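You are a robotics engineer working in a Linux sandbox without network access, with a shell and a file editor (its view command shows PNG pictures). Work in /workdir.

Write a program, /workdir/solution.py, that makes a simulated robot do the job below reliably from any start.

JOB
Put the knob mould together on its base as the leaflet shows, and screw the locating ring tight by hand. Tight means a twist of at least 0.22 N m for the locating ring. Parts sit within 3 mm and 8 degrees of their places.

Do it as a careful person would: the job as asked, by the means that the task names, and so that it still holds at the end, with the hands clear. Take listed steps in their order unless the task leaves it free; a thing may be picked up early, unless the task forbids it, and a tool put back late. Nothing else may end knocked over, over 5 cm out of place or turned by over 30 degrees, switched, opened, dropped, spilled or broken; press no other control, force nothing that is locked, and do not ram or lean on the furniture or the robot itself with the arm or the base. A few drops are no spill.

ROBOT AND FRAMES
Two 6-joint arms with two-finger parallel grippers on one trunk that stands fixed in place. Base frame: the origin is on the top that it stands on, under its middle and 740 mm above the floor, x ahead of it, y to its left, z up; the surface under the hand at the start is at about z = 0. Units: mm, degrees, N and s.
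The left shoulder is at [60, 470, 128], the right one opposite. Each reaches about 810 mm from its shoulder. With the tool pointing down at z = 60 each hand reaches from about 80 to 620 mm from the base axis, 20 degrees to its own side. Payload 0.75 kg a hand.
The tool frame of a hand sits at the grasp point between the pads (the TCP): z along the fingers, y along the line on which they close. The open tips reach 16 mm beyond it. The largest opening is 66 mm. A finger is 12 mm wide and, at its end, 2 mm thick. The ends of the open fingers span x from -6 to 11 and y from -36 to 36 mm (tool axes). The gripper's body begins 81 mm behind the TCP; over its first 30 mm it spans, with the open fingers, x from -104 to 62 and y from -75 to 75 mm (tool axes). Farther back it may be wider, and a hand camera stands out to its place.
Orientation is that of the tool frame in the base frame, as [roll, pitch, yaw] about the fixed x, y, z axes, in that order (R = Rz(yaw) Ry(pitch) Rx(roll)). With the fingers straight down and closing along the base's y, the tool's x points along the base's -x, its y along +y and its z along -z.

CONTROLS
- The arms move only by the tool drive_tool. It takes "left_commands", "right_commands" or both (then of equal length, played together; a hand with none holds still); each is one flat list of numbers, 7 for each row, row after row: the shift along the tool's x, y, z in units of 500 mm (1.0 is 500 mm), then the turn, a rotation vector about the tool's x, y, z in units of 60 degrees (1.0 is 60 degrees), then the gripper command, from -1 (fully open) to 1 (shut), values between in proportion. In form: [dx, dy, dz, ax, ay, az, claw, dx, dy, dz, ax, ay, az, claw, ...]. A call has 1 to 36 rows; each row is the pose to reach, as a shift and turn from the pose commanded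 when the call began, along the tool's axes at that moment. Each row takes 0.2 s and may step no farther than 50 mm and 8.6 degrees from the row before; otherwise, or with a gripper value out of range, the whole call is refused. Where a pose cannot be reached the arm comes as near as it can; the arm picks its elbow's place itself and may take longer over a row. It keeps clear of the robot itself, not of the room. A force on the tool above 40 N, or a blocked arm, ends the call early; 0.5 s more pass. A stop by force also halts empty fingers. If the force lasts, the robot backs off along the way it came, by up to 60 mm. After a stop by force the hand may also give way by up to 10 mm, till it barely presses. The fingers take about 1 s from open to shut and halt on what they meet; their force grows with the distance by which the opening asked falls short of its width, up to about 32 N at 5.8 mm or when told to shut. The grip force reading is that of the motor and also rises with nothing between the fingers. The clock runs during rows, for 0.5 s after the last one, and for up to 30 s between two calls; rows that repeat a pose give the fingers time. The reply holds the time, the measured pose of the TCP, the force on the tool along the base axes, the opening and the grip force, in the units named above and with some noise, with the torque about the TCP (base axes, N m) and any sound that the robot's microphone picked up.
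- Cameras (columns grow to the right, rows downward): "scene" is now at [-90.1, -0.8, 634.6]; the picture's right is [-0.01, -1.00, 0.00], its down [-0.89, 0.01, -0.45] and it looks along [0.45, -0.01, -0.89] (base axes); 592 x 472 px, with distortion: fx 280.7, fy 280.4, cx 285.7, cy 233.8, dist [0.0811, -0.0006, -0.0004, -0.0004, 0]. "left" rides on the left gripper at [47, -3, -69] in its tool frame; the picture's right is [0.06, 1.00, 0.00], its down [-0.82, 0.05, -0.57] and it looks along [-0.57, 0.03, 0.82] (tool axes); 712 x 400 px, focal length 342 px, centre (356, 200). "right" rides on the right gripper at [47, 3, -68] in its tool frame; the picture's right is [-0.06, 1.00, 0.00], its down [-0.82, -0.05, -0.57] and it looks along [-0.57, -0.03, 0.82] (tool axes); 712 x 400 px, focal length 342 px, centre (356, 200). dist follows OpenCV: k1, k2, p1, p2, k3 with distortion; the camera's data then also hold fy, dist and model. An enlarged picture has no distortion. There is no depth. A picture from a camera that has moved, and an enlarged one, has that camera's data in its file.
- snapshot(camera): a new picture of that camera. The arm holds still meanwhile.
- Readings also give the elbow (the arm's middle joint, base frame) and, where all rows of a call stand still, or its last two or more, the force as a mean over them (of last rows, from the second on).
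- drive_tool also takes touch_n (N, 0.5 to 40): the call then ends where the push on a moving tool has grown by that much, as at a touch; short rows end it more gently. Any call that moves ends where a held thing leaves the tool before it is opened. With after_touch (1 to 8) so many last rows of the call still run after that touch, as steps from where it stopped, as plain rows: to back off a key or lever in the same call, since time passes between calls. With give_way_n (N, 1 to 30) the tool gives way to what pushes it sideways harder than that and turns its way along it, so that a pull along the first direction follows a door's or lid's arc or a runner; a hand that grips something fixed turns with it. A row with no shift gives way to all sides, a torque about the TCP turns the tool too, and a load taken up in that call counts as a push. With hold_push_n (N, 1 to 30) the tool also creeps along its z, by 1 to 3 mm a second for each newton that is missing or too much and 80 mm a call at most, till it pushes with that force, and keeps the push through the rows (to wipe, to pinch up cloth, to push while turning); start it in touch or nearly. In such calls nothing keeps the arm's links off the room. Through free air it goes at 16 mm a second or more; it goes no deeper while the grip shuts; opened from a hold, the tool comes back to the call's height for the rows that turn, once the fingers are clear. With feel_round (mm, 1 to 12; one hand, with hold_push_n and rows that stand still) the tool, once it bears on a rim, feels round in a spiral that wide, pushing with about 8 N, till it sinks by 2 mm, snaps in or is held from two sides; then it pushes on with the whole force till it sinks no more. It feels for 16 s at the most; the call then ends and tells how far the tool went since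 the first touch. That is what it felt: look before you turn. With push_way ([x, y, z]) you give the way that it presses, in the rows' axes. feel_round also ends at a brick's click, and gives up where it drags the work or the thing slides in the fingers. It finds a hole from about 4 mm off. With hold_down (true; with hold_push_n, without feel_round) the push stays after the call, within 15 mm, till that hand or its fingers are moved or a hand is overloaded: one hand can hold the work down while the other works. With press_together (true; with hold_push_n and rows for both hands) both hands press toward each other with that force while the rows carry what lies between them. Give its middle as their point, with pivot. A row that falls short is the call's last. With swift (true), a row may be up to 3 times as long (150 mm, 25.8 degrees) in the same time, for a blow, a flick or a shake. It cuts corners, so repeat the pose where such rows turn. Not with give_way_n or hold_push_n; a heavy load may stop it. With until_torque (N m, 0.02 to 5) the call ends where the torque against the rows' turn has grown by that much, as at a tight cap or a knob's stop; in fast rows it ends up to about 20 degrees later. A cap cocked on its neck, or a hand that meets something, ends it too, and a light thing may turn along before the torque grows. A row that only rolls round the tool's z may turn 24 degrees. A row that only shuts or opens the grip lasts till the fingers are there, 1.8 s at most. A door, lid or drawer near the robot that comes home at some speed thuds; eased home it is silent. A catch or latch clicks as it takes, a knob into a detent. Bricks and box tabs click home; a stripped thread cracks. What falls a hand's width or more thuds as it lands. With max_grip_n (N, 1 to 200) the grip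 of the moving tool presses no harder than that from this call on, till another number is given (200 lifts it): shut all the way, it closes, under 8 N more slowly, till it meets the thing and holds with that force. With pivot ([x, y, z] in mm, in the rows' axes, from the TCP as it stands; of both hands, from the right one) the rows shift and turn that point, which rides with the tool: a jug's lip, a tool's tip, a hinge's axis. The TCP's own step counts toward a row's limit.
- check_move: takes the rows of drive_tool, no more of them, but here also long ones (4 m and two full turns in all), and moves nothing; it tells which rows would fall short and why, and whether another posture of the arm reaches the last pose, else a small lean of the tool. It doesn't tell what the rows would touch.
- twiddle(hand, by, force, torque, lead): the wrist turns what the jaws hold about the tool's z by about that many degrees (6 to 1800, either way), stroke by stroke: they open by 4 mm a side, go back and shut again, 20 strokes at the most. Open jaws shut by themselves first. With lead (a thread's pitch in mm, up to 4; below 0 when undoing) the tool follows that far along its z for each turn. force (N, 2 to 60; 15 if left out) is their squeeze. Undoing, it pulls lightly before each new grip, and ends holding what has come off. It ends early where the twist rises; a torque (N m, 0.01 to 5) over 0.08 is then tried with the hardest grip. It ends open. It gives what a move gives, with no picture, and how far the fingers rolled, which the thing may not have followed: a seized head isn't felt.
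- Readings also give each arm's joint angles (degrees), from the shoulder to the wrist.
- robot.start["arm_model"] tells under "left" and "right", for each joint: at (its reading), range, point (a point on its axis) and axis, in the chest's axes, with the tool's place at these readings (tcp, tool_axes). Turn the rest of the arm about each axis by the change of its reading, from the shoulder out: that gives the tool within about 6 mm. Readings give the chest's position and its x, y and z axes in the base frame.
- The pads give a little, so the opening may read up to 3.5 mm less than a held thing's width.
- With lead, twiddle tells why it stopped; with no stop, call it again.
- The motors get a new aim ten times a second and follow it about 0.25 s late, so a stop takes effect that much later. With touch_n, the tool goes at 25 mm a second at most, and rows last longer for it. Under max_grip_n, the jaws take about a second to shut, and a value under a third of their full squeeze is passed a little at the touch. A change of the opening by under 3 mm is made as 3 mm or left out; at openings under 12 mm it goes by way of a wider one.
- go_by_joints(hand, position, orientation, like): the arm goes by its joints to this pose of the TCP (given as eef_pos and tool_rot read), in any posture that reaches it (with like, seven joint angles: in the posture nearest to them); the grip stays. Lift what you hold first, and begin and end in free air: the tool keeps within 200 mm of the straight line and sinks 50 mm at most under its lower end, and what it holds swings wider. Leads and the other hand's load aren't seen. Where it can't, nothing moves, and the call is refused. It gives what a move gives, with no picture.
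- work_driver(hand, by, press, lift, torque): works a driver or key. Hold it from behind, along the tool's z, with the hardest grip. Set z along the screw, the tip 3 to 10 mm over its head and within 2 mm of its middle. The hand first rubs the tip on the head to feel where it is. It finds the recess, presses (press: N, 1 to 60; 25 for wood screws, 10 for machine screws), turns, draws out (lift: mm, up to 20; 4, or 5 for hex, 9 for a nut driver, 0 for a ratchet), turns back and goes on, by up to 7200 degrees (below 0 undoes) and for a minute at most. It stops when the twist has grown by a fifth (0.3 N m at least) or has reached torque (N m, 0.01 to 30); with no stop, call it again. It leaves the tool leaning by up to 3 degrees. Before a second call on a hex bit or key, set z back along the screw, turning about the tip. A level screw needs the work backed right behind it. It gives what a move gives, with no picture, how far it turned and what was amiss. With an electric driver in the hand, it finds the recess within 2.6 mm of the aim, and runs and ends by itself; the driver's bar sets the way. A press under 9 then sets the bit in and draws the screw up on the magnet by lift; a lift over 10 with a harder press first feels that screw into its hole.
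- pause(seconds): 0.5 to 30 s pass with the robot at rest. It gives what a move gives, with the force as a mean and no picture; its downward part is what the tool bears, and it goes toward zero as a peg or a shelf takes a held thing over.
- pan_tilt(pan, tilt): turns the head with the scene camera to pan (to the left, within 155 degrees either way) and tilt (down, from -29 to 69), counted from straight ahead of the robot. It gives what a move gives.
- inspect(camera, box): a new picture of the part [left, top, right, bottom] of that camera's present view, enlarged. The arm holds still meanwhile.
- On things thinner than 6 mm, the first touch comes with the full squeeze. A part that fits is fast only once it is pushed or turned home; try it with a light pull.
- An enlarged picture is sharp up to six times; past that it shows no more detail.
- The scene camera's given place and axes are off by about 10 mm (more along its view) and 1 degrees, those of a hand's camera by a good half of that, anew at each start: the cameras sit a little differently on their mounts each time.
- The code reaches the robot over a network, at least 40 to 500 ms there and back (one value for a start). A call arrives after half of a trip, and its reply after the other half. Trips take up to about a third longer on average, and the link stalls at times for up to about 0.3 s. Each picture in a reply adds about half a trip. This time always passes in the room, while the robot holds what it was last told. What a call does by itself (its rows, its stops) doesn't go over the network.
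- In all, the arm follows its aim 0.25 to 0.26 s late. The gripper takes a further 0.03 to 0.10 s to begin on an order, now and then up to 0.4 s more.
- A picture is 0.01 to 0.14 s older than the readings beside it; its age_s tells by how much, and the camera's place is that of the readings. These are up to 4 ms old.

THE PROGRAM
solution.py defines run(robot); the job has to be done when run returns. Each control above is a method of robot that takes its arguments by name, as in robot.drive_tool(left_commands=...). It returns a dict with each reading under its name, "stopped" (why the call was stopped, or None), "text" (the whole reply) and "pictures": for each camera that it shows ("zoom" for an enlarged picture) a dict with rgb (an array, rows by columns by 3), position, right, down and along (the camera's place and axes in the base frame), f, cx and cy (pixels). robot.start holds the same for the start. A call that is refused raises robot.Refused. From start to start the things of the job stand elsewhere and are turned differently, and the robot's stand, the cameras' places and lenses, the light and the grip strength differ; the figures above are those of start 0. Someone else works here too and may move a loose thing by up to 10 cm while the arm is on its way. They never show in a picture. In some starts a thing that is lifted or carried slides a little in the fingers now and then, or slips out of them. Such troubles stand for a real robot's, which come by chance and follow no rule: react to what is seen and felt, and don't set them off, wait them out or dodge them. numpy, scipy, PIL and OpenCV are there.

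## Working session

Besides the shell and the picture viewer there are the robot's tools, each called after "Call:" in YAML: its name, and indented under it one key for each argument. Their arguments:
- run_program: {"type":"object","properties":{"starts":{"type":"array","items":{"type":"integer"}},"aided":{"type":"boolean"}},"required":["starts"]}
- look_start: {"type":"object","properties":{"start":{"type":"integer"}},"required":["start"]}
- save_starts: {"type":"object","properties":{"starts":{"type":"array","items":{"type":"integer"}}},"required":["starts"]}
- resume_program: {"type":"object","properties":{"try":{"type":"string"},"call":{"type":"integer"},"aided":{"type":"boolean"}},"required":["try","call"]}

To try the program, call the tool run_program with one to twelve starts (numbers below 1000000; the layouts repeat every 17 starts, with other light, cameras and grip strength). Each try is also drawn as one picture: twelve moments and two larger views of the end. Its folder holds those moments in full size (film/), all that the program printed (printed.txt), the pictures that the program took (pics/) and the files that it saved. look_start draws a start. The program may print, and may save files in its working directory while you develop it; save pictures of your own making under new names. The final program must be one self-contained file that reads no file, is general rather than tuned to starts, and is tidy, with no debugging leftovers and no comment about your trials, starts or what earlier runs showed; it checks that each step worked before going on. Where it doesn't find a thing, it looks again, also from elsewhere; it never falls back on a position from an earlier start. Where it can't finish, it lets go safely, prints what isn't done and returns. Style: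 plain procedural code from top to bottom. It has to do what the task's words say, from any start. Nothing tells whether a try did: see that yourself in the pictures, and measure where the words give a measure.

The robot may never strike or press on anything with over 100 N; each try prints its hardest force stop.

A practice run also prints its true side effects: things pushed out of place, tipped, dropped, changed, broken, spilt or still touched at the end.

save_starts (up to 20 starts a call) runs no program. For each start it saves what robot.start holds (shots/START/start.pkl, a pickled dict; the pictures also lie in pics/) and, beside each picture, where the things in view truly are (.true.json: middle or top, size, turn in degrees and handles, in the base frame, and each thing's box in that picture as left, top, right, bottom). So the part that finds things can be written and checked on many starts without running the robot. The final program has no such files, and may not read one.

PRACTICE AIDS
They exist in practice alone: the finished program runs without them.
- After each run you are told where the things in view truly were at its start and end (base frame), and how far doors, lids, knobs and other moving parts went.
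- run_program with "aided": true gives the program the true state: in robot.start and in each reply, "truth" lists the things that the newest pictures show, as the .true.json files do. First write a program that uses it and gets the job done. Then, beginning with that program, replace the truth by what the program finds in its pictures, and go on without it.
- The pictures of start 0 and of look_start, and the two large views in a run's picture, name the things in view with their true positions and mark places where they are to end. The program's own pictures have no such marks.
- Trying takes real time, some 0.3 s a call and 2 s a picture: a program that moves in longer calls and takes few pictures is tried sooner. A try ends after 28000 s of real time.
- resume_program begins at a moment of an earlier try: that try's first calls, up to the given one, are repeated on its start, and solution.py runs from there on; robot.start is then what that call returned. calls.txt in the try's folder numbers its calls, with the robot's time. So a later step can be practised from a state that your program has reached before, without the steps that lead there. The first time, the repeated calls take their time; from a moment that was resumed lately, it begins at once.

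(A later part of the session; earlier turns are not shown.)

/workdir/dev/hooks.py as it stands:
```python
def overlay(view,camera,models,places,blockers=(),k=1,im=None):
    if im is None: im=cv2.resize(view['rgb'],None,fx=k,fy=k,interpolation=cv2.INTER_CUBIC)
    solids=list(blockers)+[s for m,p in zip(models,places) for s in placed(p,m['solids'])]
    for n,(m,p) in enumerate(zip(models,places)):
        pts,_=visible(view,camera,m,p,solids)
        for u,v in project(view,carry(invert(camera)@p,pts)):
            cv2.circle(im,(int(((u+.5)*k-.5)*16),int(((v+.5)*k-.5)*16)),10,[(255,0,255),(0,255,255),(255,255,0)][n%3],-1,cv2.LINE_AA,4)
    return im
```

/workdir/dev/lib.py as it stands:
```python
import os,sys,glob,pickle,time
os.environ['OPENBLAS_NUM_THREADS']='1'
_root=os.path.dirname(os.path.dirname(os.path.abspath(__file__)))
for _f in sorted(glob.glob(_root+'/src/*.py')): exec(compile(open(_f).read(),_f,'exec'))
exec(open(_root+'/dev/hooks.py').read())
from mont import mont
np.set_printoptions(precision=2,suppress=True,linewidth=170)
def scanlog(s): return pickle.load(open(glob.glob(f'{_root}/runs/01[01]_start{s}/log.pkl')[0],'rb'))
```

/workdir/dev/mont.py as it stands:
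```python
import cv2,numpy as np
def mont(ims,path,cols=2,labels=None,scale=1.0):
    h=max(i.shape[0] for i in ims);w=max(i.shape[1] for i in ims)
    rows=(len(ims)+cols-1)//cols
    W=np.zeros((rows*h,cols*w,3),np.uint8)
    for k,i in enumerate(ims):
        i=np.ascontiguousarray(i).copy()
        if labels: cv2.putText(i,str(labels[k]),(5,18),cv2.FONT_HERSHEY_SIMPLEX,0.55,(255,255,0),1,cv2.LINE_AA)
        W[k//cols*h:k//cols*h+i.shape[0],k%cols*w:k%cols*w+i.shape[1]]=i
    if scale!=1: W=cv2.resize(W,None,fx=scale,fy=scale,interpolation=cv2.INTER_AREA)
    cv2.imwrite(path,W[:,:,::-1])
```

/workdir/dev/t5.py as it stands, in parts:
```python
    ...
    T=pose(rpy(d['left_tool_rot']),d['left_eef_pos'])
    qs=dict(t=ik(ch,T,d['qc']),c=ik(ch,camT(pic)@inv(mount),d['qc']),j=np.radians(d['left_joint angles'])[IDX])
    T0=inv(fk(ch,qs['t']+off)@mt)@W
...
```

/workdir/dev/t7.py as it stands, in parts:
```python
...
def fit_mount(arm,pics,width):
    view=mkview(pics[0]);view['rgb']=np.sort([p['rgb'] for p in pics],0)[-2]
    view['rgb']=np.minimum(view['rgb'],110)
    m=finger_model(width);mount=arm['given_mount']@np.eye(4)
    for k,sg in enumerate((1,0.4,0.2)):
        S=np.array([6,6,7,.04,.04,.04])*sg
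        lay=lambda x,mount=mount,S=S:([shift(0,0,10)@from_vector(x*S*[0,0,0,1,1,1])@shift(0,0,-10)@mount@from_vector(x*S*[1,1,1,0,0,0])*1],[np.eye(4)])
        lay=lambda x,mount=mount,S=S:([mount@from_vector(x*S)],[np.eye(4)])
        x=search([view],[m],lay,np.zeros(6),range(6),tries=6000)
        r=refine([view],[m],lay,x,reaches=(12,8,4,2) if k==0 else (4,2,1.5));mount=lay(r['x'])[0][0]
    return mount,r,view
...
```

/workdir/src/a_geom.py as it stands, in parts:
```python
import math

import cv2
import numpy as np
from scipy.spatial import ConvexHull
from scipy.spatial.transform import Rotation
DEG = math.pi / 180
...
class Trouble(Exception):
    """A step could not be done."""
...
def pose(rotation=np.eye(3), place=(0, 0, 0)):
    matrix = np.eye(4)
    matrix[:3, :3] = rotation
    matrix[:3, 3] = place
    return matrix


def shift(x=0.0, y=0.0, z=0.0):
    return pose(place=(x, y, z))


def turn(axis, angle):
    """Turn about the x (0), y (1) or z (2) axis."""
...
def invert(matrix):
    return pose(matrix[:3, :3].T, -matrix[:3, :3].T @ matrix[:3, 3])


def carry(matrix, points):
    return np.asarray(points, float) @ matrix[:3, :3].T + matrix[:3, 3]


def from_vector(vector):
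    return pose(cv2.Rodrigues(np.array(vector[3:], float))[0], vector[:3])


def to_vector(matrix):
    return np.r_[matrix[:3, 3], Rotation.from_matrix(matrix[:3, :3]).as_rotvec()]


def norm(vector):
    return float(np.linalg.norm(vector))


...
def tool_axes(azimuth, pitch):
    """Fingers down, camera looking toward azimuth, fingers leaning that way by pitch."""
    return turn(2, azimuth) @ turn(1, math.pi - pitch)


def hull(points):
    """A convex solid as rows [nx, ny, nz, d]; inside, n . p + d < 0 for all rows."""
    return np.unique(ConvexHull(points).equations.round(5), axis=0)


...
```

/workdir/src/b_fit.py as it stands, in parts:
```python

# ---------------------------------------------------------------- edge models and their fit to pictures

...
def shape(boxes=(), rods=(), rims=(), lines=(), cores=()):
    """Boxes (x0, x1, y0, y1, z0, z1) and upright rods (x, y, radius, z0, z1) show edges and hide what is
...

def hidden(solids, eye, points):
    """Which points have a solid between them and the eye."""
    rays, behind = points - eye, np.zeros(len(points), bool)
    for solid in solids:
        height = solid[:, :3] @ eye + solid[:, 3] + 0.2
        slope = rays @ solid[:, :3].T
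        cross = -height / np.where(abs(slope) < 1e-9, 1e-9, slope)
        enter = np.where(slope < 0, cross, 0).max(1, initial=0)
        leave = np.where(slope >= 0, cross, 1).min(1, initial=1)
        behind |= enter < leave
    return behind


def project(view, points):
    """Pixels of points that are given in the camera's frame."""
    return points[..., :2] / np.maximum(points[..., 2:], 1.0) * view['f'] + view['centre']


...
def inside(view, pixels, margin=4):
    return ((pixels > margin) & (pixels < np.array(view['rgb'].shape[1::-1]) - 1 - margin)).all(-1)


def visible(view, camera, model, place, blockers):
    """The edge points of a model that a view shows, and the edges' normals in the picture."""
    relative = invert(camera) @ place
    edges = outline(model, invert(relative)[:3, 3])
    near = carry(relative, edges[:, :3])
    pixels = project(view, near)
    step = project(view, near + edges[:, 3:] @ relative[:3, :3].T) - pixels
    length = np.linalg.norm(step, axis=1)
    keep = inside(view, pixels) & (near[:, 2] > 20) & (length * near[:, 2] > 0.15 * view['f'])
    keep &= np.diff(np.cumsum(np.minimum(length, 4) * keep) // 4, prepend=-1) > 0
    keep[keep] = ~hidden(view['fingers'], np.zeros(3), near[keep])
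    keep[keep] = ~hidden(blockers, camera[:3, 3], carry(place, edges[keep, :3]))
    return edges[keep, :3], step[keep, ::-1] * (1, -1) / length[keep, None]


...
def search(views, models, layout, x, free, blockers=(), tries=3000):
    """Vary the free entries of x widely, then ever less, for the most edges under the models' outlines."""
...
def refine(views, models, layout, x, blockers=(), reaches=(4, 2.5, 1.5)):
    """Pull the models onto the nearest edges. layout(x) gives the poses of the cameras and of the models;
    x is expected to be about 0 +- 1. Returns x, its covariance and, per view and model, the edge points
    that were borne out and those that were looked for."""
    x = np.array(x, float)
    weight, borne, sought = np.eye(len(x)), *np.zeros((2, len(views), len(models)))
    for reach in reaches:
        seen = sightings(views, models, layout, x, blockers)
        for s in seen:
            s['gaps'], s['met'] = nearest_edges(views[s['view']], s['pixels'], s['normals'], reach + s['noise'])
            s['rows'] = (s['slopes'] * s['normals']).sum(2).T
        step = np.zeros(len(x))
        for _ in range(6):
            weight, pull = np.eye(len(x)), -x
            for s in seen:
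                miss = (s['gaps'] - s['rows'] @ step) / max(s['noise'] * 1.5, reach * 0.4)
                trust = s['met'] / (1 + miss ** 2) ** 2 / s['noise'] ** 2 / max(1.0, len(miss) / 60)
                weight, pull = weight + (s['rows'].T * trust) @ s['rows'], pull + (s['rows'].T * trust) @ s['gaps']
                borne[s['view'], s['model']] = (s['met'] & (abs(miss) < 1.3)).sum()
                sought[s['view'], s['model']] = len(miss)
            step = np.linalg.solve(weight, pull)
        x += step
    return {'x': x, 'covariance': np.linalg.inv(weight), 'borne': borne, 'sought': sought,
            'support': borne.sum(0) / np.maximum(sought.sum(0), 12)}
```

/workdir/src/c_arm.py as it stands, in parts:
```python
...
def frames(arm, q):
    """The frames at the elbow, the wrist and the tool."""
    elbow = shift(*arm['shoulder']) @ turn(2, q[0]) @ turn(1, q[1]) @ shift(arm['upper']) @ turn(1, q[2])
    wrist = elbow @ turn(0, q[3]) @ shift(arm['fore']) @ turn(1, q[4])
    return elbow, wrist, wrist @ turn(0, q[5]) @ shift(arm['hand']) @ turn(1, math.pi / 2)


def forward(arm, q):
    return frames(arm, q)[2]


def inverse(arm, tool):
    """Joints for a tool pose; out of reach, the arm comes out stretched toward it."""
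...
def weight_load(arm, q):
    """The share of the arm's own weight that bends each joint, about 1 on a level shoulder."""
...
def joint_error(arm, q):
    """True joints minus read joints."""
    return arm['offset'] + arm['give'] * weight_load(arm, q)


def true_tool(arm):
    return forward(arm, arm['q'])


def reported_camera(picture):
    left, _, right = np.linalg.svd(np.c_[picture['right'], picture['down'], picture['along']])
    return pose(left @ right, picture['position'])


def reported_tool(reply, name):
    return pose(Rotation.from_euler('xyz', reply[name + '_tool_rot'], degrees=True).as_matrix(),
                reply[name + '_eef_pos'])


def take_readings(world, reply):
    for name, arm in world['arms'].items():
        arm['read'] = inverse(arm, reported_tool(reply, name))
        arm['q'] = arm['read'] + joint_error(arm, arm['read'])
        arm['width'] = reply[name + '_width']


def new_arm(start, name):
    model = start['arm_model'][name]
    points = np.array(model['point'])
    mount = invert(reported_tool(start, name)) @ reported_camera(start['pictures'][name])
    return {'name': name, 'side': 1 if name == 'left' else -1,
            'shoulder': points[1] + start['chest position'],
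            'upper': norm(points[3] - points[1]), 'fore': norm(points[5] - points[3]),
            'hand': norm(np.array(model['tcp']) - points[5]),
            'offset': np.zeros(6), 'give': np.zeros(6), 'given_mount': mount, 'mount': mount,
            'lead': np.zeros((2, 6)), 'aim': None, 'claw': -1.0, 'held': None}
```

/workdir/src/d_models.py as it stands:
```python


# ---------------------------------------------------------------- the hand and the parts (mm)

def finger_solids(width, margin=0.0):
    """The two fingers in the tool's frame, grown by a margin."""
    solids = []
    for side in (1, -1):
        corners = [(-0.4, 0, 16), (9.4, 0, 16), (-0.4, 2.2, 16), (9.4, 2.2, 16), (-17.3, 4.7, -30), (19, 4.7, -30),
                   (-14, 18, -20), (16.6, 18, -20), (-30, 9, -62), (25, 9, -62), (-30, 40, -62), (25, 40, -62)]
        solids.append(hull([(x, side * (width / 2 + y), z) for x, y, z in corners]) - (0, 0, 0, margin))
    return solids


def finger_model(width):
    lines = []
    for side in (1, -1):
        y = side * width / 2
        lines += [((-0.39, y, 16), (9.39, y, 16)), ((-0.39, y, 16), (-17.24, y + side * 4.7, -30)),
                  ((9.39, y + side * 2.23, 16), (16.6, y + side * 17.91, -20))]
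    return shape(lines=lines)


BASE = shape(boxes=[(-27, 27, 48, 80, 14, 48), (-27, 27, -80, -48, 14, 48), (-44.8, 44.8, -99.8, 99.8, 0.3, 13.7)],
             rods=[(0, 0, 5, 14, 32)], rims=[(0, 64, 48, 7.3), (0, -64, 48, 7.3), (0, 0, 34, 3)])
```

View /tmp/a.png

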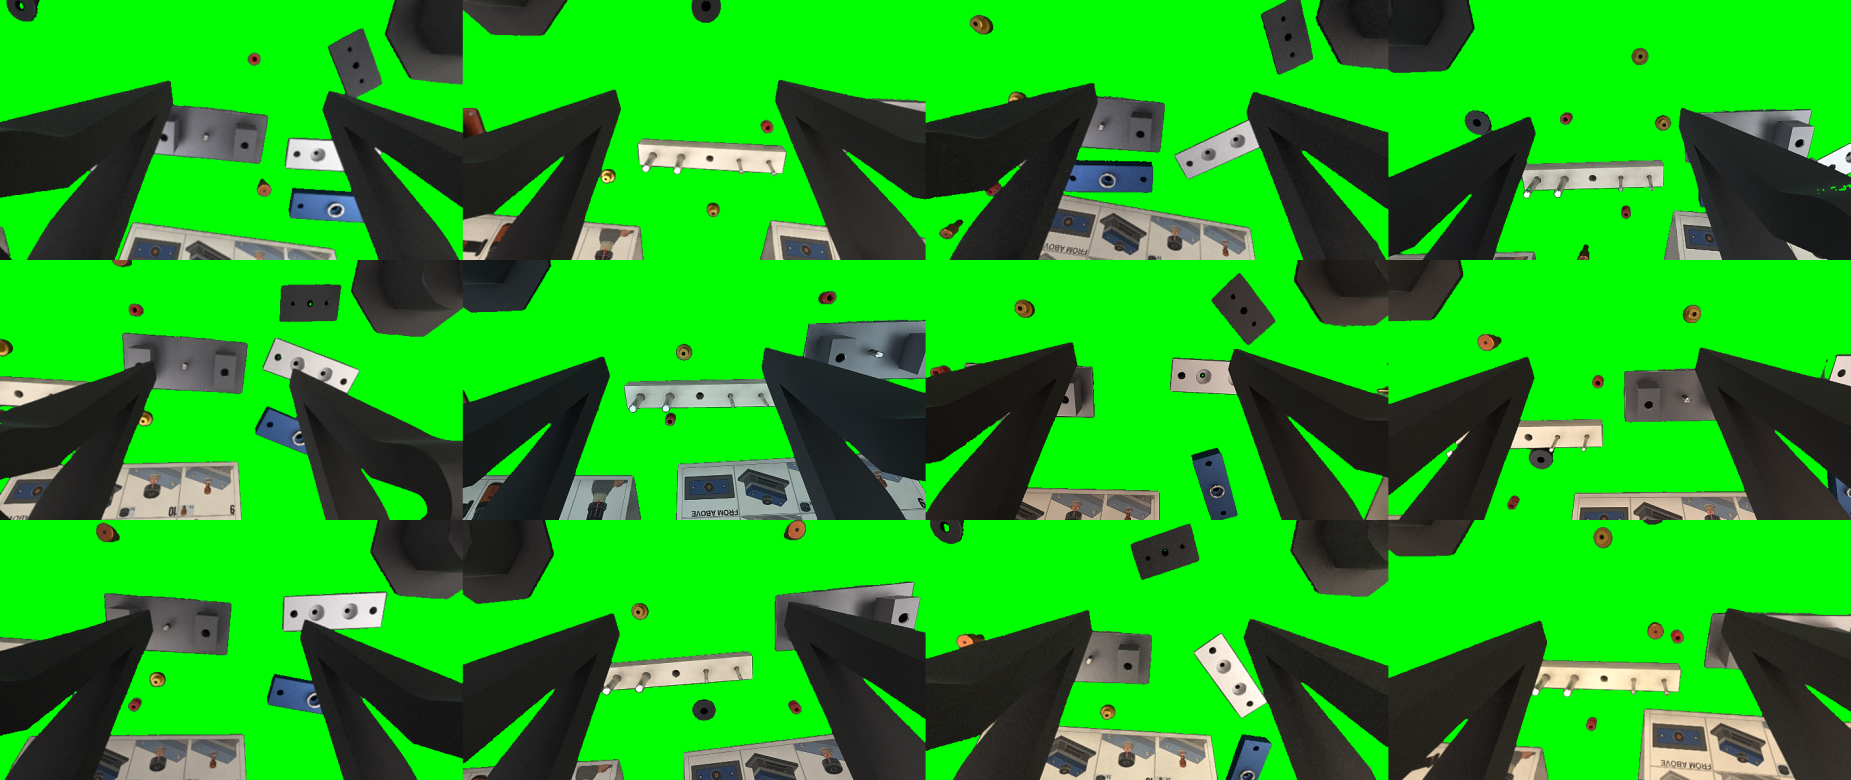

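```bash
cd /workdir/dev && cat > t9.py <<'E'
from lib import *
rows=[]
for s in range(17):
    L=scanlog(s)
    for side in ('left','right'):
        arm=new_arm(L[0],side);D=[d for d in L[1:] if d['side']==side]
        prev=inverse(arm,shift(230,330*arm['side'],300)@tool_axes(-30*DEG*arm['side'],0))
        for k,d in enumerate(D):
            q=inverse(arm,reported_tool(d['reply'],side))
            rows.append((s,arm['side'],k,(d['aim']-prev)/DEG,(d['aim']-q)/DEG,weight_load(arm,q)));prev=d['aim']
for k in range(6):
  for sd in (1,-1):
    R=[r for r in rows if r[2]==k and r[1]==sd]
    print(k,sd,'move',R[0][3].round(0),'lag',np.mean([r[4] for r in R],0),'sd',np.std([r[4] for r in R],0),R[0][5][1:3])
for s in range(17): print(s,np.array([r[4][1] for r in rows if r[0]==s]),np.array([r[4][2] for r in rows if r[0]==s][:6]))
E
python t9.py
```

```text
0 1 move [ 13.  16. -12.  -7.   9. -19.] lag [ 0.16  0.07 -0.79 -0.23  0.28 -0.25] sd [0.15 0.14 0.2  0.1  0.16 0.21] [0.41 0.37]
0 -1 move [-13.  16. -12.   7.   9.  19.] lag [-0.13  0.01 -0.8   0.18  0.26  0.23] sd [0.16 0.1  0.12 0.13 0.14 0.16] [0.41 0.37]
1 1 move [-34.  11. -12.  -7.  -5. -36.] lag [-0.17  0.05 -0.89 -0.3  -0.02 -0.19] sd [0.2  0.28 0.42 0.12 0.22 0.24] [0.53 0.38]
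1 -1 move [ 34.  11. -12.   7.  -5.  36.] lag [ 0.1  -0.04 -0.78  0.2  -0.16  0.04] sd [0.23 0.19 0.28 0.08 0.29 0.19] [0.53 0.38]
2 1 move [-10. -13.  14.  17.   2.  85.] lag [-0.17 -1.59 -0.    0.14  0.2   0.23] sd [0.18 0.14 0.24 0.11 0.17 0.2 ] [0.4  0.38]
2 -1 move [ 10. -13.  14. -17.   2. -85.] lag [ 0.18 -1.53  0.06 -0.16  0.19 -0.23] sd [0.13 0.12 0.12 0.09 0.11 0.21] [0.4  0.38]
3 1 move [ 29.  12. -14.   4.  -1.  30.] lag [ 0.08 -0.06 -0.49  0.24 -0.27  0.11] sd [0.16 0.32 0.4  0.08 0.26 0.2 ] [0.53 0.38]
3 -1 move [-29.  12. -14.  -4.  -1. -30.] lag [-0.07  0.02 -0.84 -0.21 -0.1  -0.09] sd [0.09 0.27 0.42 0.12 0.27 0.12] [0.53 0.38]
4 1 move [  10.   -4.    3.   -8.   -5. -152.] lag [ 0.15 -1.84  0.02 -0.11 -0.2  -0.28] sd [0.13 0.12 0.12 0.16 0.14 0.18] [0.49 0.38]
4 -1 move [-10.  -4.   3.   8.  -5. 152.] lag [-0.12 -1.76  0.02  0.06 -0.18  0.2 ] sd [0.08 0.16 0.18 0.11 0.17 0.15] [0.5  0.38]
5 1 move [ 41.  -7.  11.   3.  11. 112.] lag [ 0.2  -1.52  0.01  0.18  0.24  0.29] sd [0.12 0.2  0.28 0.12 0.16 0.16] [0.41 0.37]
5 -1 move [ -41.   -7.   11.   -3.   11. -112.] lag [-0.08 -1.54  0.03 -0.2   0.32 -0.21] sd [0.2  0.17 0.3  0.1  0.27 0.29] [0.41 0.37]
0 [ 0.04  0.45 -1.57 -0.42 -1.71 -1.46 -0.16  0.36 -1.56 -0.1  -1.84 -1.39] [-0.77 -1.64  0.27  0.28 -0.18 -0.11]
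1 [ 0.1   0.16 -1.76 -0.17 -1.9  -1.29  0.18 -0.02 -1.39 -0.45 -1.65 -1.89] [-0.76 -0.55  0.15 -0.47  0.2  -0.19]
2 [-0.16  0.44 -1.45 -0.71 -1.91 -1.73  0.01 -0.35 -1.49  0.15 -1.88 -1.88] [-0.52 -1.33 -0.35 -0.01 -0.02  0.04]
3 [ 0.21 -0.52 -1.44  0.26 -1.9  -1.5  -0.05 -0.32 -1.53  0.31 -1.76 -1.48] [-0.82 -0.13  0.01 -0.82  0.04 -0.09]
4 [ 0.12 -0.05 -1.64 -0.1  -1.9  -1.46  0.06 -0.14 -1.68  0.24 -1.6  -1.46] [-0.8  -0.68  0.19 -0.5   0.12 -0.01]
5 [-0.09  0.38 -1.54  0.23 -1.76 -1.71 -0.06  0.03 -1.76  0.39 -1.77 -1.35] [-0.4  -1.19 -0.28 -0.71 -0.08  0.13]
6 [-0.21  0.29 -1.62 -0.55 -1.62 -1.29  0.06 -0.25 -1.39 -0.42 -1.53 -1.42] [-0.68 -1.32  0.15  0.03 -0.03 -0.08]
7 [ 0.28  0.25 -1.82 -0.29 -1.91 -1.43  0.17 -0.06 -1.46 -0.13 -1.89 -1.45] [-1.24 -1.37  0.14 -0.32  0.04 -0.25]
8 [-0.05  0.14 -1.52 -0.03 -1.88 -1.2   0.01  0.03 -1.66 -0.02 -1.81 -1.44] [-0.67 -1.03 -0.12 -0.64  0.21 -0.35]
9 [ 0.32 -0.38 -1.35  0.26 -1.96 -1.92  0.02 -0.22 -1.75 -0.38 -1.44 -1.43] [-0.84 -0.26 -0.65 -0.53  0.01  0.51]
10 [ 0.02 -0.18 -1.75  0.04 -1.86 -1.7  -0.02 -0.03 -1.53 -0.31 -1.89 -1.65] [-0.71 -0.9   0.21 -0.55  0.17  0.54]
11 [ 0.08  0.08 -1.61  0.09 -1.9  -1.37 -0.16 -0.14 -1.46 -0.03 -1.79 -1.51] [-0.87 -0.84  0.08 -1.09  0.1  -0.05]
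12 [ 0.2  -0.15 -1.72  0.36 -1.71 -1.28  0.04 -0.09 -1.36  0.16 -1.66 -1.51] [-0.68 -0.66  0.19 -0.88 -0.08 -0.26]
13 [ 0.05 -0.32 -1.71  0.11 -2.   -1.69 -0.06  0.1  -1.54  0.33 -1.6  -1.39] [-1.03 -0.28  0.07 -0.42  0.12  0.31]
14 [ 0.05  0.04 -1.45  0.23 -1.75 -1.75  0.17 -0.01 -1.5   0.21 -2.06 -1.64] [-0.62 -0.63 -0.05 -1.18 -0.1   0.25]
15 [ 0.24  0.12 -1.76  0.14 -1.93 -1.43  0.11  0.13 -1.54  0.31 -1.86 -1.46] [-1.04 -1.06  0.15 -0.69  0.09 -0.45]
16 [ 0.05  0.08 -1.35 -0.55 -1.6  -1.72 -0.08  0.27 -1.48  0.02 -1.95 -1.85] [-0.96 -1.17 -0.23  0.16 -0.19  0.26]
```

```bash
cd /workdir/dev && cat > t9.py <<'E'
from lib import *
rows=[]
for s in range(17):
    L=scanlog(s)
    for side in ('left','right'):
        arm=new_arm(L[0],side);D=[d for d in L[1:] if d['side']==side]
        for k,d in enumerate(D):
            q=inverse(arm,reported_tool(d['reply'],side));j=np.array(d['reply'][side+'_joint angles'])[[0,1,3,4,5,6]]
            qc=inverse(arm,reported_camera(d['pic'])@invert(arm['given_mount']))
            rows.append((s,arm['side'],k,d['aim']/DEG,q/DEG,j,qc/DEG))
for sd in(1,-1):
    R=[r for r in rows if r[1]==sd];A,Q,J,C=[np.array([r[i] for r in R]) for i in(3,4,5,6)]
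    co=np.array([np.polyfit(J[:,i],Q[:,i],1) for i in range(6)]);print(co.T)
    Jq=J*co[:,0].round();Jq+=np.mean(Q-Jq,0);print(np.mean(Q-J*co[:,0].round(),0))
    print('q-j',np.std(Q-Jq,0),'c-j',np.std(C-Jq,0))
    for k in range(6): print(k,(A-Jq)[k::6].mean(0),(A-Jq)[k::6].std(0))
    E=np.array([to_vector(forward(arm,a*DEG)@invert(shift(*forward(arm,a*DEG)[:3,3])@invert(shift(*forward(arm,a*DEG)[:3,3]))@forward(arm,b*DEG))) for a,b in zip(Q,Jq)])
    P=np.array([forward(arm,a*DEG)[:3,3]-forward(arm,b*DEG)[:3,3] for a,b in zip(Q,Jq)]);print(P.std(0));print(P[:12].T)
print(L[0]['arm_model']['left'])
E
python t9.py
```

```text
[[ -1.     1.     1.    -1.     0.99  -1.  ]
 [  0.   -78.78 -11.32   0.     0.61  -0.05]]
[ -0.   -78.79 -11.23   0.01  -0.02  -0.05]
q-j [0.04 0.05 0.06 0.05 0.05 0.05] c-j [0.07 0.08 0.1  0.06 0.08 0.07]
0 [ 0.16  0.08 -0.78 -0.19  0.27 -0.25] [0.16 0.17 0.21 0.09 0.15 0.22]
1 [-0.17  0.05 -0.87 -0.27 -0.02 -0.18] [0.2  0.26 0.41 0.13 0.21 0.25]
2 [-0.17 -1.59 -0.01  0.12  0.18  0.23] [0.17 0.13 0.25 0.1  0.18 0.18]
3 [ 0.09 -0.07 -0.51  0.19 -0.27  0.11] [0.16 0.33 0.43 0.08 0.28 0.19]
4 [ 0.12 -1.82  0.01 -0.09 -0.15 -0.29] [0.13 0.11 0.11 0.15 0.13 0.16]
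5 [ 0.21 -1.53  0.03  0.15  0.23  0.29] [0.11 0.19 0.27 0.09 0.15 0.16]
[0.22 0.23 0.24]
[[-0.06  0.17 -0.11  0.03 -0.31 -0.31 -0.19 -0.61  0.09  0.12  0.1  -0.13]
 [ 0.35  0.33  0.1   0.31  0.42 -0.03  0.21  0.   -0.48 -0.27 -0.18 -0.06]
 [-0.19  0.06 -0.23 -0.02 -0.07 -0.18 -0.2  -0.28 -0.17  0.   -0.14 -0.16]]
[[  1.     1.     1.     1.     0.99   1.  ]
 [ -0.   -78.78 -11.16  -0.01   0.67   0.05]]
[  0.01 -78.78 -11.22  -0.01  -0.02   0.05]
q-j [0.04 0.04 0.06 0.05 0.06 0.04] c-j [0.1  0.11 0.12 0.08 0.08 0.11]
0 [-0.13  0.02 -0.79  0.18  0.26  0.22] [0.14 0.12 0.12 0.13 0.13 0.15]
1 [ 0.1  -0.04 -0.78  0.16 -0.16  0.03] [0.22 0.19 0.27 0.09 0.3  0.19]
2 [ 0.18 -1.54  0.05 -0.15  0.19 -0.23] [0.13 0.11 0.12 0.09 0.1  0.21]
3 [-0.08  0.01 -0.82 -0.17 -0.11 -0.09] [0.1  0.27 0.42 0.13 0.27 0.12]
4 [-0.1  -1.75  0.01  0.01 -0.13  0.22] [0.07 0.16 0.18 0.1  0.16 0.15]
5 [-0.1  -1.55  0.03 -0.17  0.29 -0.21] [0.21 0.19 0.29 0.09 0.28 0.3 ]
[0.22 0.23 0.27]
[[-0.2   0.41  0.03 -0.26  0.04  0.19  0.08 -0.15  0.37 -0.21 -0.09 -0.11]
 [ 0.17  0.31  0.41  0.68  0.51  0.46 -0.25 -0.17  0.05 -0.17 -0.06 -0.  ]
 [-0.5  -0.42 -0.15 -0.41 -0.42 -0.11 -0.16  0.24 -0.12 -0.03 -0.16  0.01]]
{'at': [63.29, 36.38, 0.01, 37.57, 0.03, 106.92, 63.19], 'range': [[-175.0, 175.0], [-104.0, 70.0], [0.0, 0.0], [2.0, 178.0], [-175.0, 175.0], [-105.0, 126.0], [-175.0, 175.0]], 'point': [[60.0, 470.0, -48.0], [60.0, 470.0, 0.0], [60.0, 470.0, 0.0], [161.5, 268.2, 206.3], [247.9, 96.6, 261.6], [291.1, 10.7, 289.2], [290.4, 12.1, 184.5]], 'axis': [[0.0, 0.0, -1.0], [0.8933, 0.4495, 0.0], [0.0, 0.0, 0.0], [0.8933, 0.4495, 0.0], [-0.432, 0.8584, -0.2766], [0.8933, 0.4494, -0.0005], [0.0072, -0.0132, 0.9999]], 'slides': [False, False, False, False, False, False, False], 'tcp': [289.8, 13.3, 89.5], 'tool_axes':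 [[-1.0, 0.0011, 0.0064], [0.0012, 0.9999, 0.0131], [-0.0064, 0.0131, -0.9999]]}
```

```bash
cd /workdir && python - <<'E'
import re
s=open('src/a_geom.py').read()
i=s.index('def hull(points)')
s=s[:i]+'''def hull(points, margin=0.0):
    """A convex solid: 24 planes [nx, ny, nz, d] with n . p + d < 0 inside, and 24 corners [x, y, z, 1]."""
    planes = np.unique(ConvexHull(points).equations.round(4), axis=0) - (0, 0, 0, margin)
    return np.array([np.resize(planes, (24, 4)), np.resize(np.c_[points, np.ones(len(points))], (24, 4))])


def box(x0, x1, y0, y1, z0, z1):
    return hull([(x, y, z) for x in (x0, x1) for y in (y0, y1) for z in (z0, z1)])


def post(x, y, radius, z0, z1):
    angles = np.arange(12) * math.pi / 6
    return hull([(x + radius * math.cos(a), y + radius * math.sin(a), z) for a in angles for z in (z0, z1)])


def placed(matrix, solids):
    return list(np.reshape(solids, (-1, 2, 24, 4)) @ np.array([invert(matrix), matrix.T]))


def clearance(these, those):
    """The gap between two sets of solids, at the least; below zero they overlap."""
    these, those = np.reshape(these, (-1, 2, 24, 4)), np.reshape(those, (-1, 2, 24, 4))
    gaps = []
    for one, other in ((these, those), (those, these)):
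        heights = other[:, 1].transpose(1, 0, 2).reshape(-1, 4) @ one[:, 0].transpose(1, 0, 2).reshape(-1, 4).T
        gaps.append(heights.reshape(24, len(other), 24, len(one)).min(0).max(1))
    return float(np.maximum(gaps[0], gaps[1].T).min(initial=999))


def hidden(solids, eye, points):
    """Which points have a solid between them and the eye."""
    rays, behind = points - eye, np.zeros(len(points), bool)
    for planes, _ in solids:
        slope = planes[:, :3] @ rays.T
        cross = -(planes[:, :3] @ eye + planes[:, 3] + 0.2)[:, None] / np.where(abs(slope) < 1e-9, 1e-9, slope)
        behind |= np.where(slope <= -1e-9, cross, 0).max(0, initial=0) < np.where(slope > -1e-9, cross, 1).min(0, initial=1)
    return behind
'''
open('src/a_geom.py','w').write(s)
s=open('src/b_fit.py').read()
i=s.index('def hidden(');j=s.index('def project(')
s=s[:i]+s[j:]
s=s.replace("keep[keep] = ~hidden(view['fingers'], np.zeros(3), near[keep])","keep[keep] = view['clear'][tuple((pixels[keep, ::-1] // 4).astype(int).T)]")
open('src/b_fit.py','w').write(s)
s=open('src/d_models.py').read()
s=s.replace("hull([(x, side * (width / 2 + y), z) for x, y, z in corners]) - (0, 0, 0, margin)","hull([(x, side * (width / 2 + y), z) for x, y, z in corners], margin)")
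s=s.replace('''BASE = shape''','''HAND = [box(-104, 62, -34, 34, -150, -81), box(-45, 45, -75, 75, -150, -76), box(30, 66, -26, 26, -90, -52),
        box(-35, 35, -45, 45, -235, -150)]
FOREARM, UPPER_ARM = [box(-30, 310, -45, 45, -35, 35)], [box(0, 320, -50, 50, -45, 45)]


def arm_solids(arm, q, width):
    elbow, _, tool = frames(arm, q)
    return placed(tool, finger_solids(round(width)) + HAND) + placed(elbow, FOREARM) \\
        + placed(shift(*arm['shoulder']) @ turn(2, q[0]) @ turn(1, q[1]), UPPER_ARM)


BASE = shape''')
s=s.replace('def finger_solids','@functools.cache\ndef finger_solids')
open('src/d_models.py','w').write(s)
s=open('src/a_geom.py').read()
s=s.replace('import math\n','import functools\nimport math\n')
open('src/a_geom.py','w').write(s)
E
cat > src/e_move.py <<'E'


# ---------------------------------------------------------------- moving the arms
# A joint stops short of its aim by a lag that depends on the way it last went. The aims lead by that lag.

def lags(arm, q):
    """Aim minus reading, for joints that go down (row 0) and up (row 1)."""
    load = weight_load(arm, q)
    return arm['lead'] + DEG * np.array([[-0.15, -3.7 * load[1], -2.1 * load[2], -0.18, -0.22, -0.22],
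                                         [0.15, 0.0, 0.0, 0.18, 0.22, 0.22]])


def as_row(arm, back, q, claw):
    step = to_vector(back @ forward(arm, q))
    return [float(value) for value in (*step[:3] / 500, *step[3:] / (60 * DEG), claw)]


def in_steps(arm, start, end, stride=45.0):
    """Joint values from start to end, so near each other that each can be a row."""
    tools = [forward(arm, start + (end - start) * t) for t in np.linspace(0, 1, 9)]
    steps = np.array([to_vector(invert(a) @ b) for a, b in zip(tools, tools[1:])])
    size = max(np.linalg.norm(steps[:, :3], axis=1).max() / stride, np.linalg.norm(steps[:, 3:], axis=1).max() / (7.5 * DEG))
    count = int(8 * size) + 1
    return [start + (end - start) * (k + 1) / count for k in range(count)]


def resync(arm):
    """After a stop the robot aims at about where it stands."""
    arm['aim'] = arm['read'] + lags(arm, arm['read']).mean(0)


def send(world, arm, aims, **options):
    """Drive through these joint aims. Returns why the robot stopped, or None."""
    aims = [q for start, end in zip([arm['aim']] + aims, aims) for q in in_steps(arm, start, end, 48.0)]
    for first in range(0, len(aims), 21):
        back, some = invert(forward(arm, arm['aim'])), aims[first:first + 21]
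        rows = {arm['name'] + '_commands': [value for q in some for value in as_row(arm, back, q, arm['claw'])]}
        if norm(some[-1] - arm['aim']) > 4 * DEG and 'every row' not in world['robot'].check_move(**rows)['text']:
            print(world['robot'].check_move(**rows)['text'])  #dev
            raise Trouble(f"the {arm['name']} arm cannot go that way")
        reply = world['robot'].drive_tool(**rows, **options)
        take_readings(world, reply)
        arm['aim'] = some[-1]
        if reply['stopped']:
            print('STOP', reply['text'])  #dev
            resync(arm)
            return reply['stopped']
    return None


def steer(world, arm, path, nudge=False, learn=True, **options):
    """Follow a path of true joint values. A nudge of the wrist makes the robot take up even a tiny change."""
    aims, last, began = [], arm['read'], arm['read']
    way, aim = np.zeros(6, int), arm['aim']
    for q in path:
        read = q - joint_error(arm, q)
        moves = abs(read - last) > 0.02 * DEG
        turned = moves & (way != np.sign(read - last))
        way = np.where(moves, np.sign(read - last), way).astype(int)
        if turned.any() and len(path) > 1:
            aims.append(np.where(turned, last + lags(arm, last)[(way > 0) * 1, range(6)], aim))
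        aim = np.where(moves, read + lags(arm, read)[(way > 0) * 1, range(6)], aim)
        aims.append(aim)
        last = np.where(moves, read, last)
    if nudge:
        way[5] = way[5] or 1
        aim[5] = last[5] + lags(arm, last)[int(way[5] > 0), 5]
        aims.insert(-1, aim - (0, 0, 0, 0, 0, way[5] * 2 * DEG))
    stopped = send(world, arm, aims + [aim] * 2, **options)
    if learn and not stopped:
        moved = way * (arm['read'] - began) > 0.1 * DEG
        miss = aim - arm['read'] - lags(arm, arm['read'])[(way > 0) * 1, range(6)]
        for joint in np.flatnonzero(way):
            if moved[joint] or nudge:
                arm['lead'][int(way[joint] > 0), joint] += np.clip(miss[joint], -DEG, DEG) * (0.7 if nudge else 0.4)
    return stopped


def glide(world, arm, q):
    """Go by the joints through free air."""
    aim = q - joint_error(arm, q)
    aim = aim + lags(arm, aim)[(aim > arm['read']) * 1, range(6)]
    if send(world, arm, in_steps(arm, arm['aim'], aim) + [aim] * 2):
        raise Trouble(f"the {arm['name']} arm met something")


def straight(arm, tool, stride):
    """Joint values along the straight line to a tool pose."""
    start = true_tool(arm)
    step = to_vector(invert(start) @ tool)
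    count = int(max(norm(step[:3]) / stride, norm(step[3:]) / (4 * DEG))) + 1
    return [inverse(arm, start @ from_vector(step * (k + 1) / count)) for k in range(count)]


def slide(world, arm, tool, stride=12.0, **options):
    return steer(world, arm, straight(arm, tool, stride), **options)


def settle(world, arm, tool, tip=np.zeros(3), tolerance=0.4, rounds=7):
    """Bring a point of the tool to its place. What is left of a miss to the side is made up by the wrist,
    whose joints give the finest steps. Returns that miss."""
    goal = carry(tool, tip)
    for attempt in range(rounds + 1):
        now = true_tool(arm)
        miss, twist = goal - carry(now, tip), to_vector(tool @ invert(now))[3:]
        rough = abs(miss[2]) > 1.2 or norm(miss[:2]) > 2.5 or norm(twist[:2]) > 1.2 * DEG
        print('   settle', miss.round(2), (twist / DEG).round(2))  #dev
        if attempt == rounds or not rough and norm(miss[:2]) < tolerance and abs(twist[2]) < tolerance * 0.8 * DEG:
            return norm(miss[:2])
        q = inverse(arm, tool)
        if not rough:
            nudged = [forward(arm, arm['q'] + 1e-4 * unit) for unit in np.eye(6)[3:]]
            slopes = [np.r_[(carry(t, tip) - carry(now, tip))[:2], to_vector(t @ invert(now))[5]] for t in nudged]
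            q = arm['q'] + np.r_[0, 0, 0, np.linalg.solve(np.transpose(slopes), np.r_[miss[:2], twist[2]]) * 1e-4]
        if steer(world, arm, [q], nudge=True):
            raise Trouble(f"the {arm['name']} hand met something")


def set_jaws(world, arm, width, **options):
    arm['claw'] = float(np.clip(1 - width / 33.5, -1, 1))
    send(world, arm, [arm['aim']] * 3, **options)
E
cat > src/f_see.py <<'E'


# ---------------------------------------------------------------- taking pictures and calibrating the arms

def as_view(world, arm, picture):
    view = {'arm': arm, 'rgb': picture['rgb'], 'f': picture['f'], 'read': arm['read'], 'width': arm['width'],
            'centre': np.array([picture['cx'], picture['cy']]) - 0.5,
            'others': [(other, other['q'], other['width']) for other in world['arms'].values() if other is not arm]}
    return place_view(view)


def place_view(view):
    """Work out where the camera stood, and which parts of its picture the robot left clear."""
    arm = view['arm']
    view['camera'] = forward(arm, view['read'] + joint_error(arm, view['read'])) @ arm['mount']
    rows, columns = np.mgrid[2:view['rgb'].shape[0] + 2:4, 2:view['rgb'].shape[1] + 2:4]
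    ways = rays(view, np.c_[columns.ravel(), rows.ravel()])
    covered = hidden(placed(invert(arm['mount']), finger_solids(round(view['width']), 1.0)), np.zeros(3), ways * 200)
    view['clear'] = cv2.erode((~covered).reshape(rows.shape).astype(np.uint8), np.ones((3, 3))) > 0
    return view


def snap(world, arm, centre=None, span=None):
    """A picture of the hand's camera; with a centre and a span (mm), enlarged to show about that much."""
    if centre is None:
        return as_view(world, arm, world['robot'].snapshot(camera=arm['name'])['pictures'][arm['name']])
    whole = arm['lens']
    near = carry(invert(true_tool(arm) @ arm['mount']), centre)
    half = whole['size'] / 2 * np.clip(span * whole['f'] / max(near[2], 30) / whole['size'][1], 1 / 6, 0.9)
    middle = np.clip(project(whole, near), half, whole['size'] - half)
    reply = world['robot'].inspect(camera=arm['name'], box=[int(edge) for edge in (*middle - half, *middle + half)])
    return as_view(world, arm, reply['pictures']['zoom'])


def fit_mount(arm, views):
    """Find the camera's true place on the hand from the fingers, which stay dark in all pictures."""
    rgb = np.minimum(np.sort([view['rgb'] for view in views], 0)[-2], 110)
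    view = {'rgb': rgb, 'f': views[0]['f'], 'centre': views[0]['centre'], 'clear': views[0]['clear'] | True}
    models = [finger_model(views[0]['width'])]
    for scale, reaches in ((1, (12, 8, 4, 2)), (0.4, (4, 2)), (0.2, (4, 2, 1.5))):
        def layout(x):
            return [arm['mount'] @ from_vector(x * scale * np.array([6, 6, 7, 0.04, 0.04, 0.04]))], [np.eye(4)]
        fit = refine([view], models, layout, search([view], models, layout, np.zeros(6), range(6), tries=6000),
                     reaches=reaches)
        arm['mount'] = layout(fit['x'])[0][0]
    if fit['support'][0] < 0.7:
        raise Trouble(f"the {arm['name']} camera does not show its fingers")


def swayed(camera, about, x, reach, angle):
    """A camera's pose, shifted and turned about a point by x times reach (mm) and angle."""
    return shift(*about) @ from_vector(x * np.repeat([reach, angle], 3)) @ shift(*-np.array(about)) @ camera


def fit_camera(view, models, places, reach, angle, blockers=()):
    """Correct a view's camera on things whose places are known."""
    def layout(x):
        return [swayed(view['camera'], places[0][:3, 3], x, reach, angle)], places
    x = search([view], models, layout, np.zeros(6), range(6), blockers, tries=4000 if reach > 3 else 1000)
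    fit = refine([view], models, layout, x, blockers, (8, 4, 2.5, 1.5) if reach > 3 else (3, 2, 1.5))
    fit['camera'] = layout(fit['x'])[0][0]
    fit['spread'] = np.sqrt(np.diag(fit['covariance'])) * np.repeat([reach, angle], 3)
    return fit


def calibrate(world):
    """Find the joints' errors and the base's place from all sights of the base so far."""
    arms = list(world['arms'].values())
    start = world['base']['pose']

    def misses(x):
        for k, arm in enumerate(arms):
            arm['offset'] = x[12 * k:12 * k + 6] * 2.5 * DEG
            arm['give'] = x[12 * k + 6:12 * k + 12] * DEG
        world['base']['pose'] = shift(*x[24:26] * 50) @ start @ turn(2, x[26] * 0.2)
        rows = [x]
        for sight in world['sights']:
            arm = sight['arm']
            camera = forward(arm, sight['read'] + joint_error(arm, sight['read'])) @ arm['mount']
            miss = to_vector(invert(world['base']['pose']) @ camera @ sight['base'])
            sight['miss'] = miss  #dev
            rows.append(miss / np.hypot(sight['spread'], np.repeat([0.6, 0.15 * DEG], 3)))
        return np.concatenate(rows)

    x = np.r_[np.concatenate([np.r_[arm['offset'] / 2.5, arm['give']] for arm in arms]) / DEG, 0, 0, 0]
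    x = least_squares(misses, x, max_nfev=4).x
    misses(least_squares(misses, x, loss='soft_l1', f_scale=2, max_nfev=8).x)
    for arm in arms:
        arm['q'] = arm['read'] + joint_error(arm, arm['read'])


def note_sight(world, view, fit, base):
    world['sights'].append({'arm': view['arm'], 'read': view['read'], 'base': invert(fit['camera']) @ base,
                            'spread': fit['spread']})


# ---------------------------------------------------------------- finding things on the table

CELL, CORNER, GRID = 2.0, np.array([-60.0, -680.0]), (390, 710)


def colours(view):
    """Per pixel: green over red, green over blue and brightness, in logarithms, less those of the table."""
    if 'colours' not in view:
        red, green, blue = np.log(cv2.GaussianBlur(view['rgb'].astype(np.float32), (0, 0), 0.8) + 8).transpose(2, 0, 1)
        tones = np.dstack([green - red, green - blue, (red + green + blue) / 3])
        table = tones[(tones[..., 0] > 0.2) & (tones[..., 1] > 0.05)]
        view['colours'] = tones - (np.median(table, 0) if len(table) > 2000 else np.float32([0.43, 0.25, 4.5]))
    return view['colours']


def table_map(views, height=8.0):
    """The table from above: how many views show each cell, in how many it is bare, and its colour if not."""
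    cells = np.dstack([*(np.indices(GRID) * CELL + CORNER[:, None, None]), np.full(GRID, height)])
    shown, bare, colour = np.zeros(GRID), np.zeros(GRID), np.zeros(GRID + (3,))
    for view in views:
        near = carry(invert(view['camera']), cells)
        pixels = project(view, near).astype(np.float32)
        seen = inside(view, pixels, 2) & (near[..., 2] > 40) & (near[..., 2] < 2.3 * view['camera'][2, 3])
        seen[seen] = view['clear'][tuple((pixels[seen][:, ::-1] // 4).astype(int).T)]
        tones = cv2.remap(colours(view), pixels, None, cv2.INTER_LINEAR)
        plain = np.hypot(tones[..., 0], tones[..., 1]) < 0.27
        shown += seen
        bare += seen & plain
        colour += tones * (seen & ~plain)[..., None]
    return shown, bare, colour / np.maximum(shown - bare, 1)[..., None]


def patches(mask, colour):
    """The connected patches of a mask of the table, each with its middle, size, turn and colour."""
    mask = cv2.morphologyEx(mask.astype(np.uint8), cv2.MORPH_OPEN, np.ones((2, 2)))
    count, labels, stats, _ = cv2.connectedComponentsWithStats(mask)
    found = []
    for label in np.flatnonzero(stats[1:, 4] >= 12) + 1:
        cells = np.argwhere(labels == label)
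        middle, size, angle = cv2.minAreaRect((cells * CELL + CORNER).astype(np.float32))
        found.append({'middle': np.array(middle), 'length': max(size) + CELL, 'width': min(size) + CELL,
                      'yaw': (angle + 90 * (size[1] > size[0])) * DEG, 'area': len(cells) * CELL ** 2,
                      'colour': np.median(colour[labels == label], 0), 'cells': cells * CELL + CORNER})
    return found


def base_guesses(view):
    """Fits of the base to each grey patch of a view that is large enough."""
    shown, bare, colour = table_map([view], 14.0)
    for patch in patches((shown > 0) & (bare == 0) & (abs(colour[..., 2]) < 0.7), colour):
        if 7000 < patch['area'] < 32000 and patch['length'] > 110 and 60 < patch['width'] < 140:
            for slip in {0.0, max(0.0, 95 - patch['length'] / 2) // 15 * 15, -(max(0.0, 95 - patch['length'] / 2) // 15 * 15)}:
                place = shift(*patch['middle']) @ turn(2, patch['yaw'] + math.pi / 2) @ shift(y=slip)
                fit = fit_camera(view, [BASE], [place], 9, 3 * DEG)
                fit = fit_camera(dict(view, camera=fit['camera']), [BASE], [place], 4, 2 * DEG)
                yield fit, place
E
sed -i 's/^from scipy.spatial import ConvexHull/from scipy.optimize import least_squares\nfrom scipy.spatial import ConvexHull/' src/a_geom.py
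python - <<'E'
s=open('/workdir/src/c_arm.py').read()
s=s.replace("""    mount = invert(reported_tool(start, name)) @ reported_camera(start['pictures'][name])
""","""    picture = start['pictures'][name]
    mount = invert(reported_tool(start, name)) @ reported_camera(picture)
""").replace("""'offset': np.zeros(6), 'give': np.zeros(6), 'given_mount': mount, 'mount': mount,""","""'lens': {'f': picture['f'], 'centre': np.array([picture['cx'], picture['cy']]),
                     'size': np.array(picture['rgb'].shape[1::-1])},
            'offset': np.zeros(6), 'give': np.zeros(6), 'mount': mount,""")
open('/workdir/src/c_arm.py','w').write(s)
E
cd dev && cat >> lib.py <<'E'
def scanworld(s):
    L=scanlog(s);world={'arms':{n:new_arm(L[0],n) for n in('left','right')},'sights':[]};views=[]
    for d in L[1:]:
        take_readings(world,d['reply']);views.append(as_view(world,world['arms'][d['side']],d['pic']))
    for arm in world['arms'].values(): fit_mount(arm,[v for v in views if v['arm'] is arm])
    for v in views: place_view(v)
    return world,views
E
cat > t10.py <<'E'
from lib import *
from layouts import L as LAY
for s in map(int,sys.argv[1:]):
    world,views=scanworld(s);t=time.time();out=[]
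    for i,v in enumerate(views):
        G=list(base_guesses(v))
        for fit,place in G:
            B=v['camera']@invert(fit['camera'])@place
            out.append('%d:%.2f/%d(%d,%d)'%(i,fit['support'][0],fit['sought'].sum(),*(B[:2,3]-LAY[s]['base'])))
    print(s,round(time.time()-t,1),' '.join(out))
E
python t10.py 0 1 2 3 4 5 6 7 8 9
```

```text
0 3.4 0:0.63/199(0,17) 0:0.64/199(0,17) 0:0.65/200(0,17) 1:0.16/289(-93,446) 1:0.35/261(181,222) 2:0.75/301(13,-2) 2:0.34/231(181,230) 2:0.36/217(181,250) 2:0.34/219(182,188) 3:0.71/278(9,15) 3:0.35/320(151,239) 8:0.63/306(16,7) 9:0.68/287(18,4)
1 5.6 0:0.68/307(-5,19) 0:0.35/295(144,259) 1:0.78/251(13,9) 1:0.34/176(167,271) 1:0.41/174(166,274) 1:0.30/176(146,261) 1:0.78/127(261,65) 2:0.81/295(16,7) 3:0.67/284(5,20) 3:0.18/172(283,-148) 4:0.34/311(325,140) 4:0.18/354(315,149) 4:0.22/297(342,140) 6:0.42/219(20,-760) 6:0.33/281(24,-712) 6:0.48/211(19,-767) 8:0.67/212(13,18) 9:0.61/163(24,27) 10:0.25/255(-227,-550) 10:0.42/214(27,-734) 10:0.40/213(26,-738) 10:0.41/207(26,-749) 11:0.29/296(86,-749) 11:0.28/317(54,-741) 11:0.32/327(105,-744)
2 2.6 1:0.75/271(18,-9) 1:0.33/318(138,107) 1:0.31/283(319,87) 2:0.79/286(19,-13) 3:0.86/261(21,6) 5:0.36/99(500,429) 7:0.82/255(12,2) 8:0.79/255(14,7) 9:0.84/261(15,1)
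3 3.1 0:0.74/276(-17,-2) 0:0.41/232(224,189) 1:0.90/166(-10,2) 1:0.43/256(-9,54) 1:0.88/165(-10,2) 2:0.84/269(-10,8) 3:0.77/272(-14,5) 3:0.33/309(75,27) 3:0.52/242(196,-10) 6:0.46/262(299,-528) 8:0.79/262(18,-7) 11:0.39/304(282,-590)
4 5.1 0:0.72/230(-7,2) 0:0.36/260(-5,35) 0:0.73/230(-7,2) 0:0.59/123(280,122) 1:0.13/204(-174,450) 1:0.15/247(-171,457) 1:0.19/258(-152,440) 1:0.24/256(173,135) 1:0.32/218(202,326) 1:0.46/236(226,62) 3:0.83/254(-3,3) 6:0.70/182(37,-5) 6:0.66/184(37,-5) 6:0.49/191(35,-23) 6:0.41/255(308,-230) 6:0.43/185(352,-498) 7:0.48/228(238,-114) 8:0.82/197(29,-5) 8:0.77/116(248,-170) 8:0.75/116(243,-170) 8:0.58/135(245,-193) 9:0.71/272(36,9)
5 6.1 0:0.79/305(1,-4) 0:0.30/309(121,206) 1:0.16/239(-134,333) 1:0.69/276(2,-15) 1:0.44/293(252,-7) 2:0.65/294(0,-15) 3:0.77/282(3,-1) 6:0.45/271(34,-735) 6:0.45/271(34,-735) 6:0.47/222(86,-732) 6:0.45/291(293,-536) 7:0.74/222(-2,2) 7:0.50/271(249,-212) 7:0.45/154(285,-511) 7:0.32/254(277,-424) 7:0.45/156(292,-516) 8:0.70/244(-1,2) 9:0.80/193(2,11) 9:0.40/245(252,-94) 10:0.49/252(58,-749) 10:0.22/216(40,-684) 10:0.44/240(58,-763) 11:0.33/294(46,-736) 11:0.28/328(98,-738) 11:0.27/282(42,-741) 11:0.33/294(305,-635)
6 5.5 0:0.69/284(-1,0) 1:0.83/209(0,1) 1:0.85/208(0,1) 1:0.86/207(0,1) 1:0.66/136(262,-114) 2:0.54/237(1,-26) 2:0.93/200(1,1) 2:0.52/254(1,-42) 3:0.65/255(0,1) 4:0.31/239(198,314) 4:0.50/327(324,38) 5:0.80/267(-1,0) 6:0.42/276(41,-846) 6:0.46/280(285,-624) 8:0.33/198(-309,-192) 8:0.20/256(-239,-289) 8:0.30/229(-276,-252) 8:0.19/259(-223,-313) 9:0.51/141(58,-134) 9:0.53/133(58,-132) 9:0.39/147(45,-117) 10:0.38/190(38,-835) 11:0.46/353(24,-832)
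7 3.5 0:0.30/264(205,341) 0:0.34/294(311,152) 1:0.36/271(269,56) 2:0.22/292(-228,-26) 2:0.23/295(-225,-21) 2:0.31/237(-262,-51) 2:0.64/307(10,-10) 3:0.60/287(14,-6) 3:0.46/210(268,-42) 4:0.38/303(204,357) 7:0.74/322(-14,0) 8:0.27/230(-269,60) 8:0.67/301(-9,0) 9:0.76/293(-1,19)
8 5.7 1:0.20/275(-178,478) 1:0.65/117(264,41) 1:0.55/138(258,74) 1:0.69/114(256,42) 3:0.81/234(-18,-18) 3:0.38/335(122,211) 3:0.55/121(268,-15) 5:0.35/248(252,712) 6:0.62/206(3,5) 6:0.61/206(3,7) 6:0.62/208(3,7) 6:0.30/173(351,-452) 6:0.27/176(344,-451) 6:0.35/162(365,-455) 7:0.21/281(-171,-398) 7:0.60/198(-1,-9) 7:0.78/203(0,10) 7:0.59/200(-1,-9) 7:0.68/187(252,-31) 8:0.24/193(-308,93) 8:0.23/199(-311,90) 8:0.22/227(-287,58) 8:0.56/209(3,20) 9:0.75/292(3,7) 10:0.41/195(306,-497) 11:0.39/283(309,-519)
9 4.9 0:0.37/161(315,181) 1:0.31/189(220,348) 1:0.65/161(260,111) 2:0.76/265(13,-6) 3:0.88/242(12,2) 3:0.34/305(211,333) 3:0.50/145(260,-14) 4:0.35/202(255,758) 5:0.16/302(256,697) 6:0.66/247(12,-12) 6:0.23/182(315,-507) 6:0.24/235(308,-460) 6:0.46/153(307,-536) 7:0.83/209(9,-12) 7:0.84/209(9,-12) 7:0.53/234(9,-33) 7:0.67/141(243,-59) 8:0.82/220(19,-9) 9:0.76/266(16,-6) 9:0.57/135(280,80) 10:0.49/201(293,-521) 11:0.42/291(299,-538)
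```

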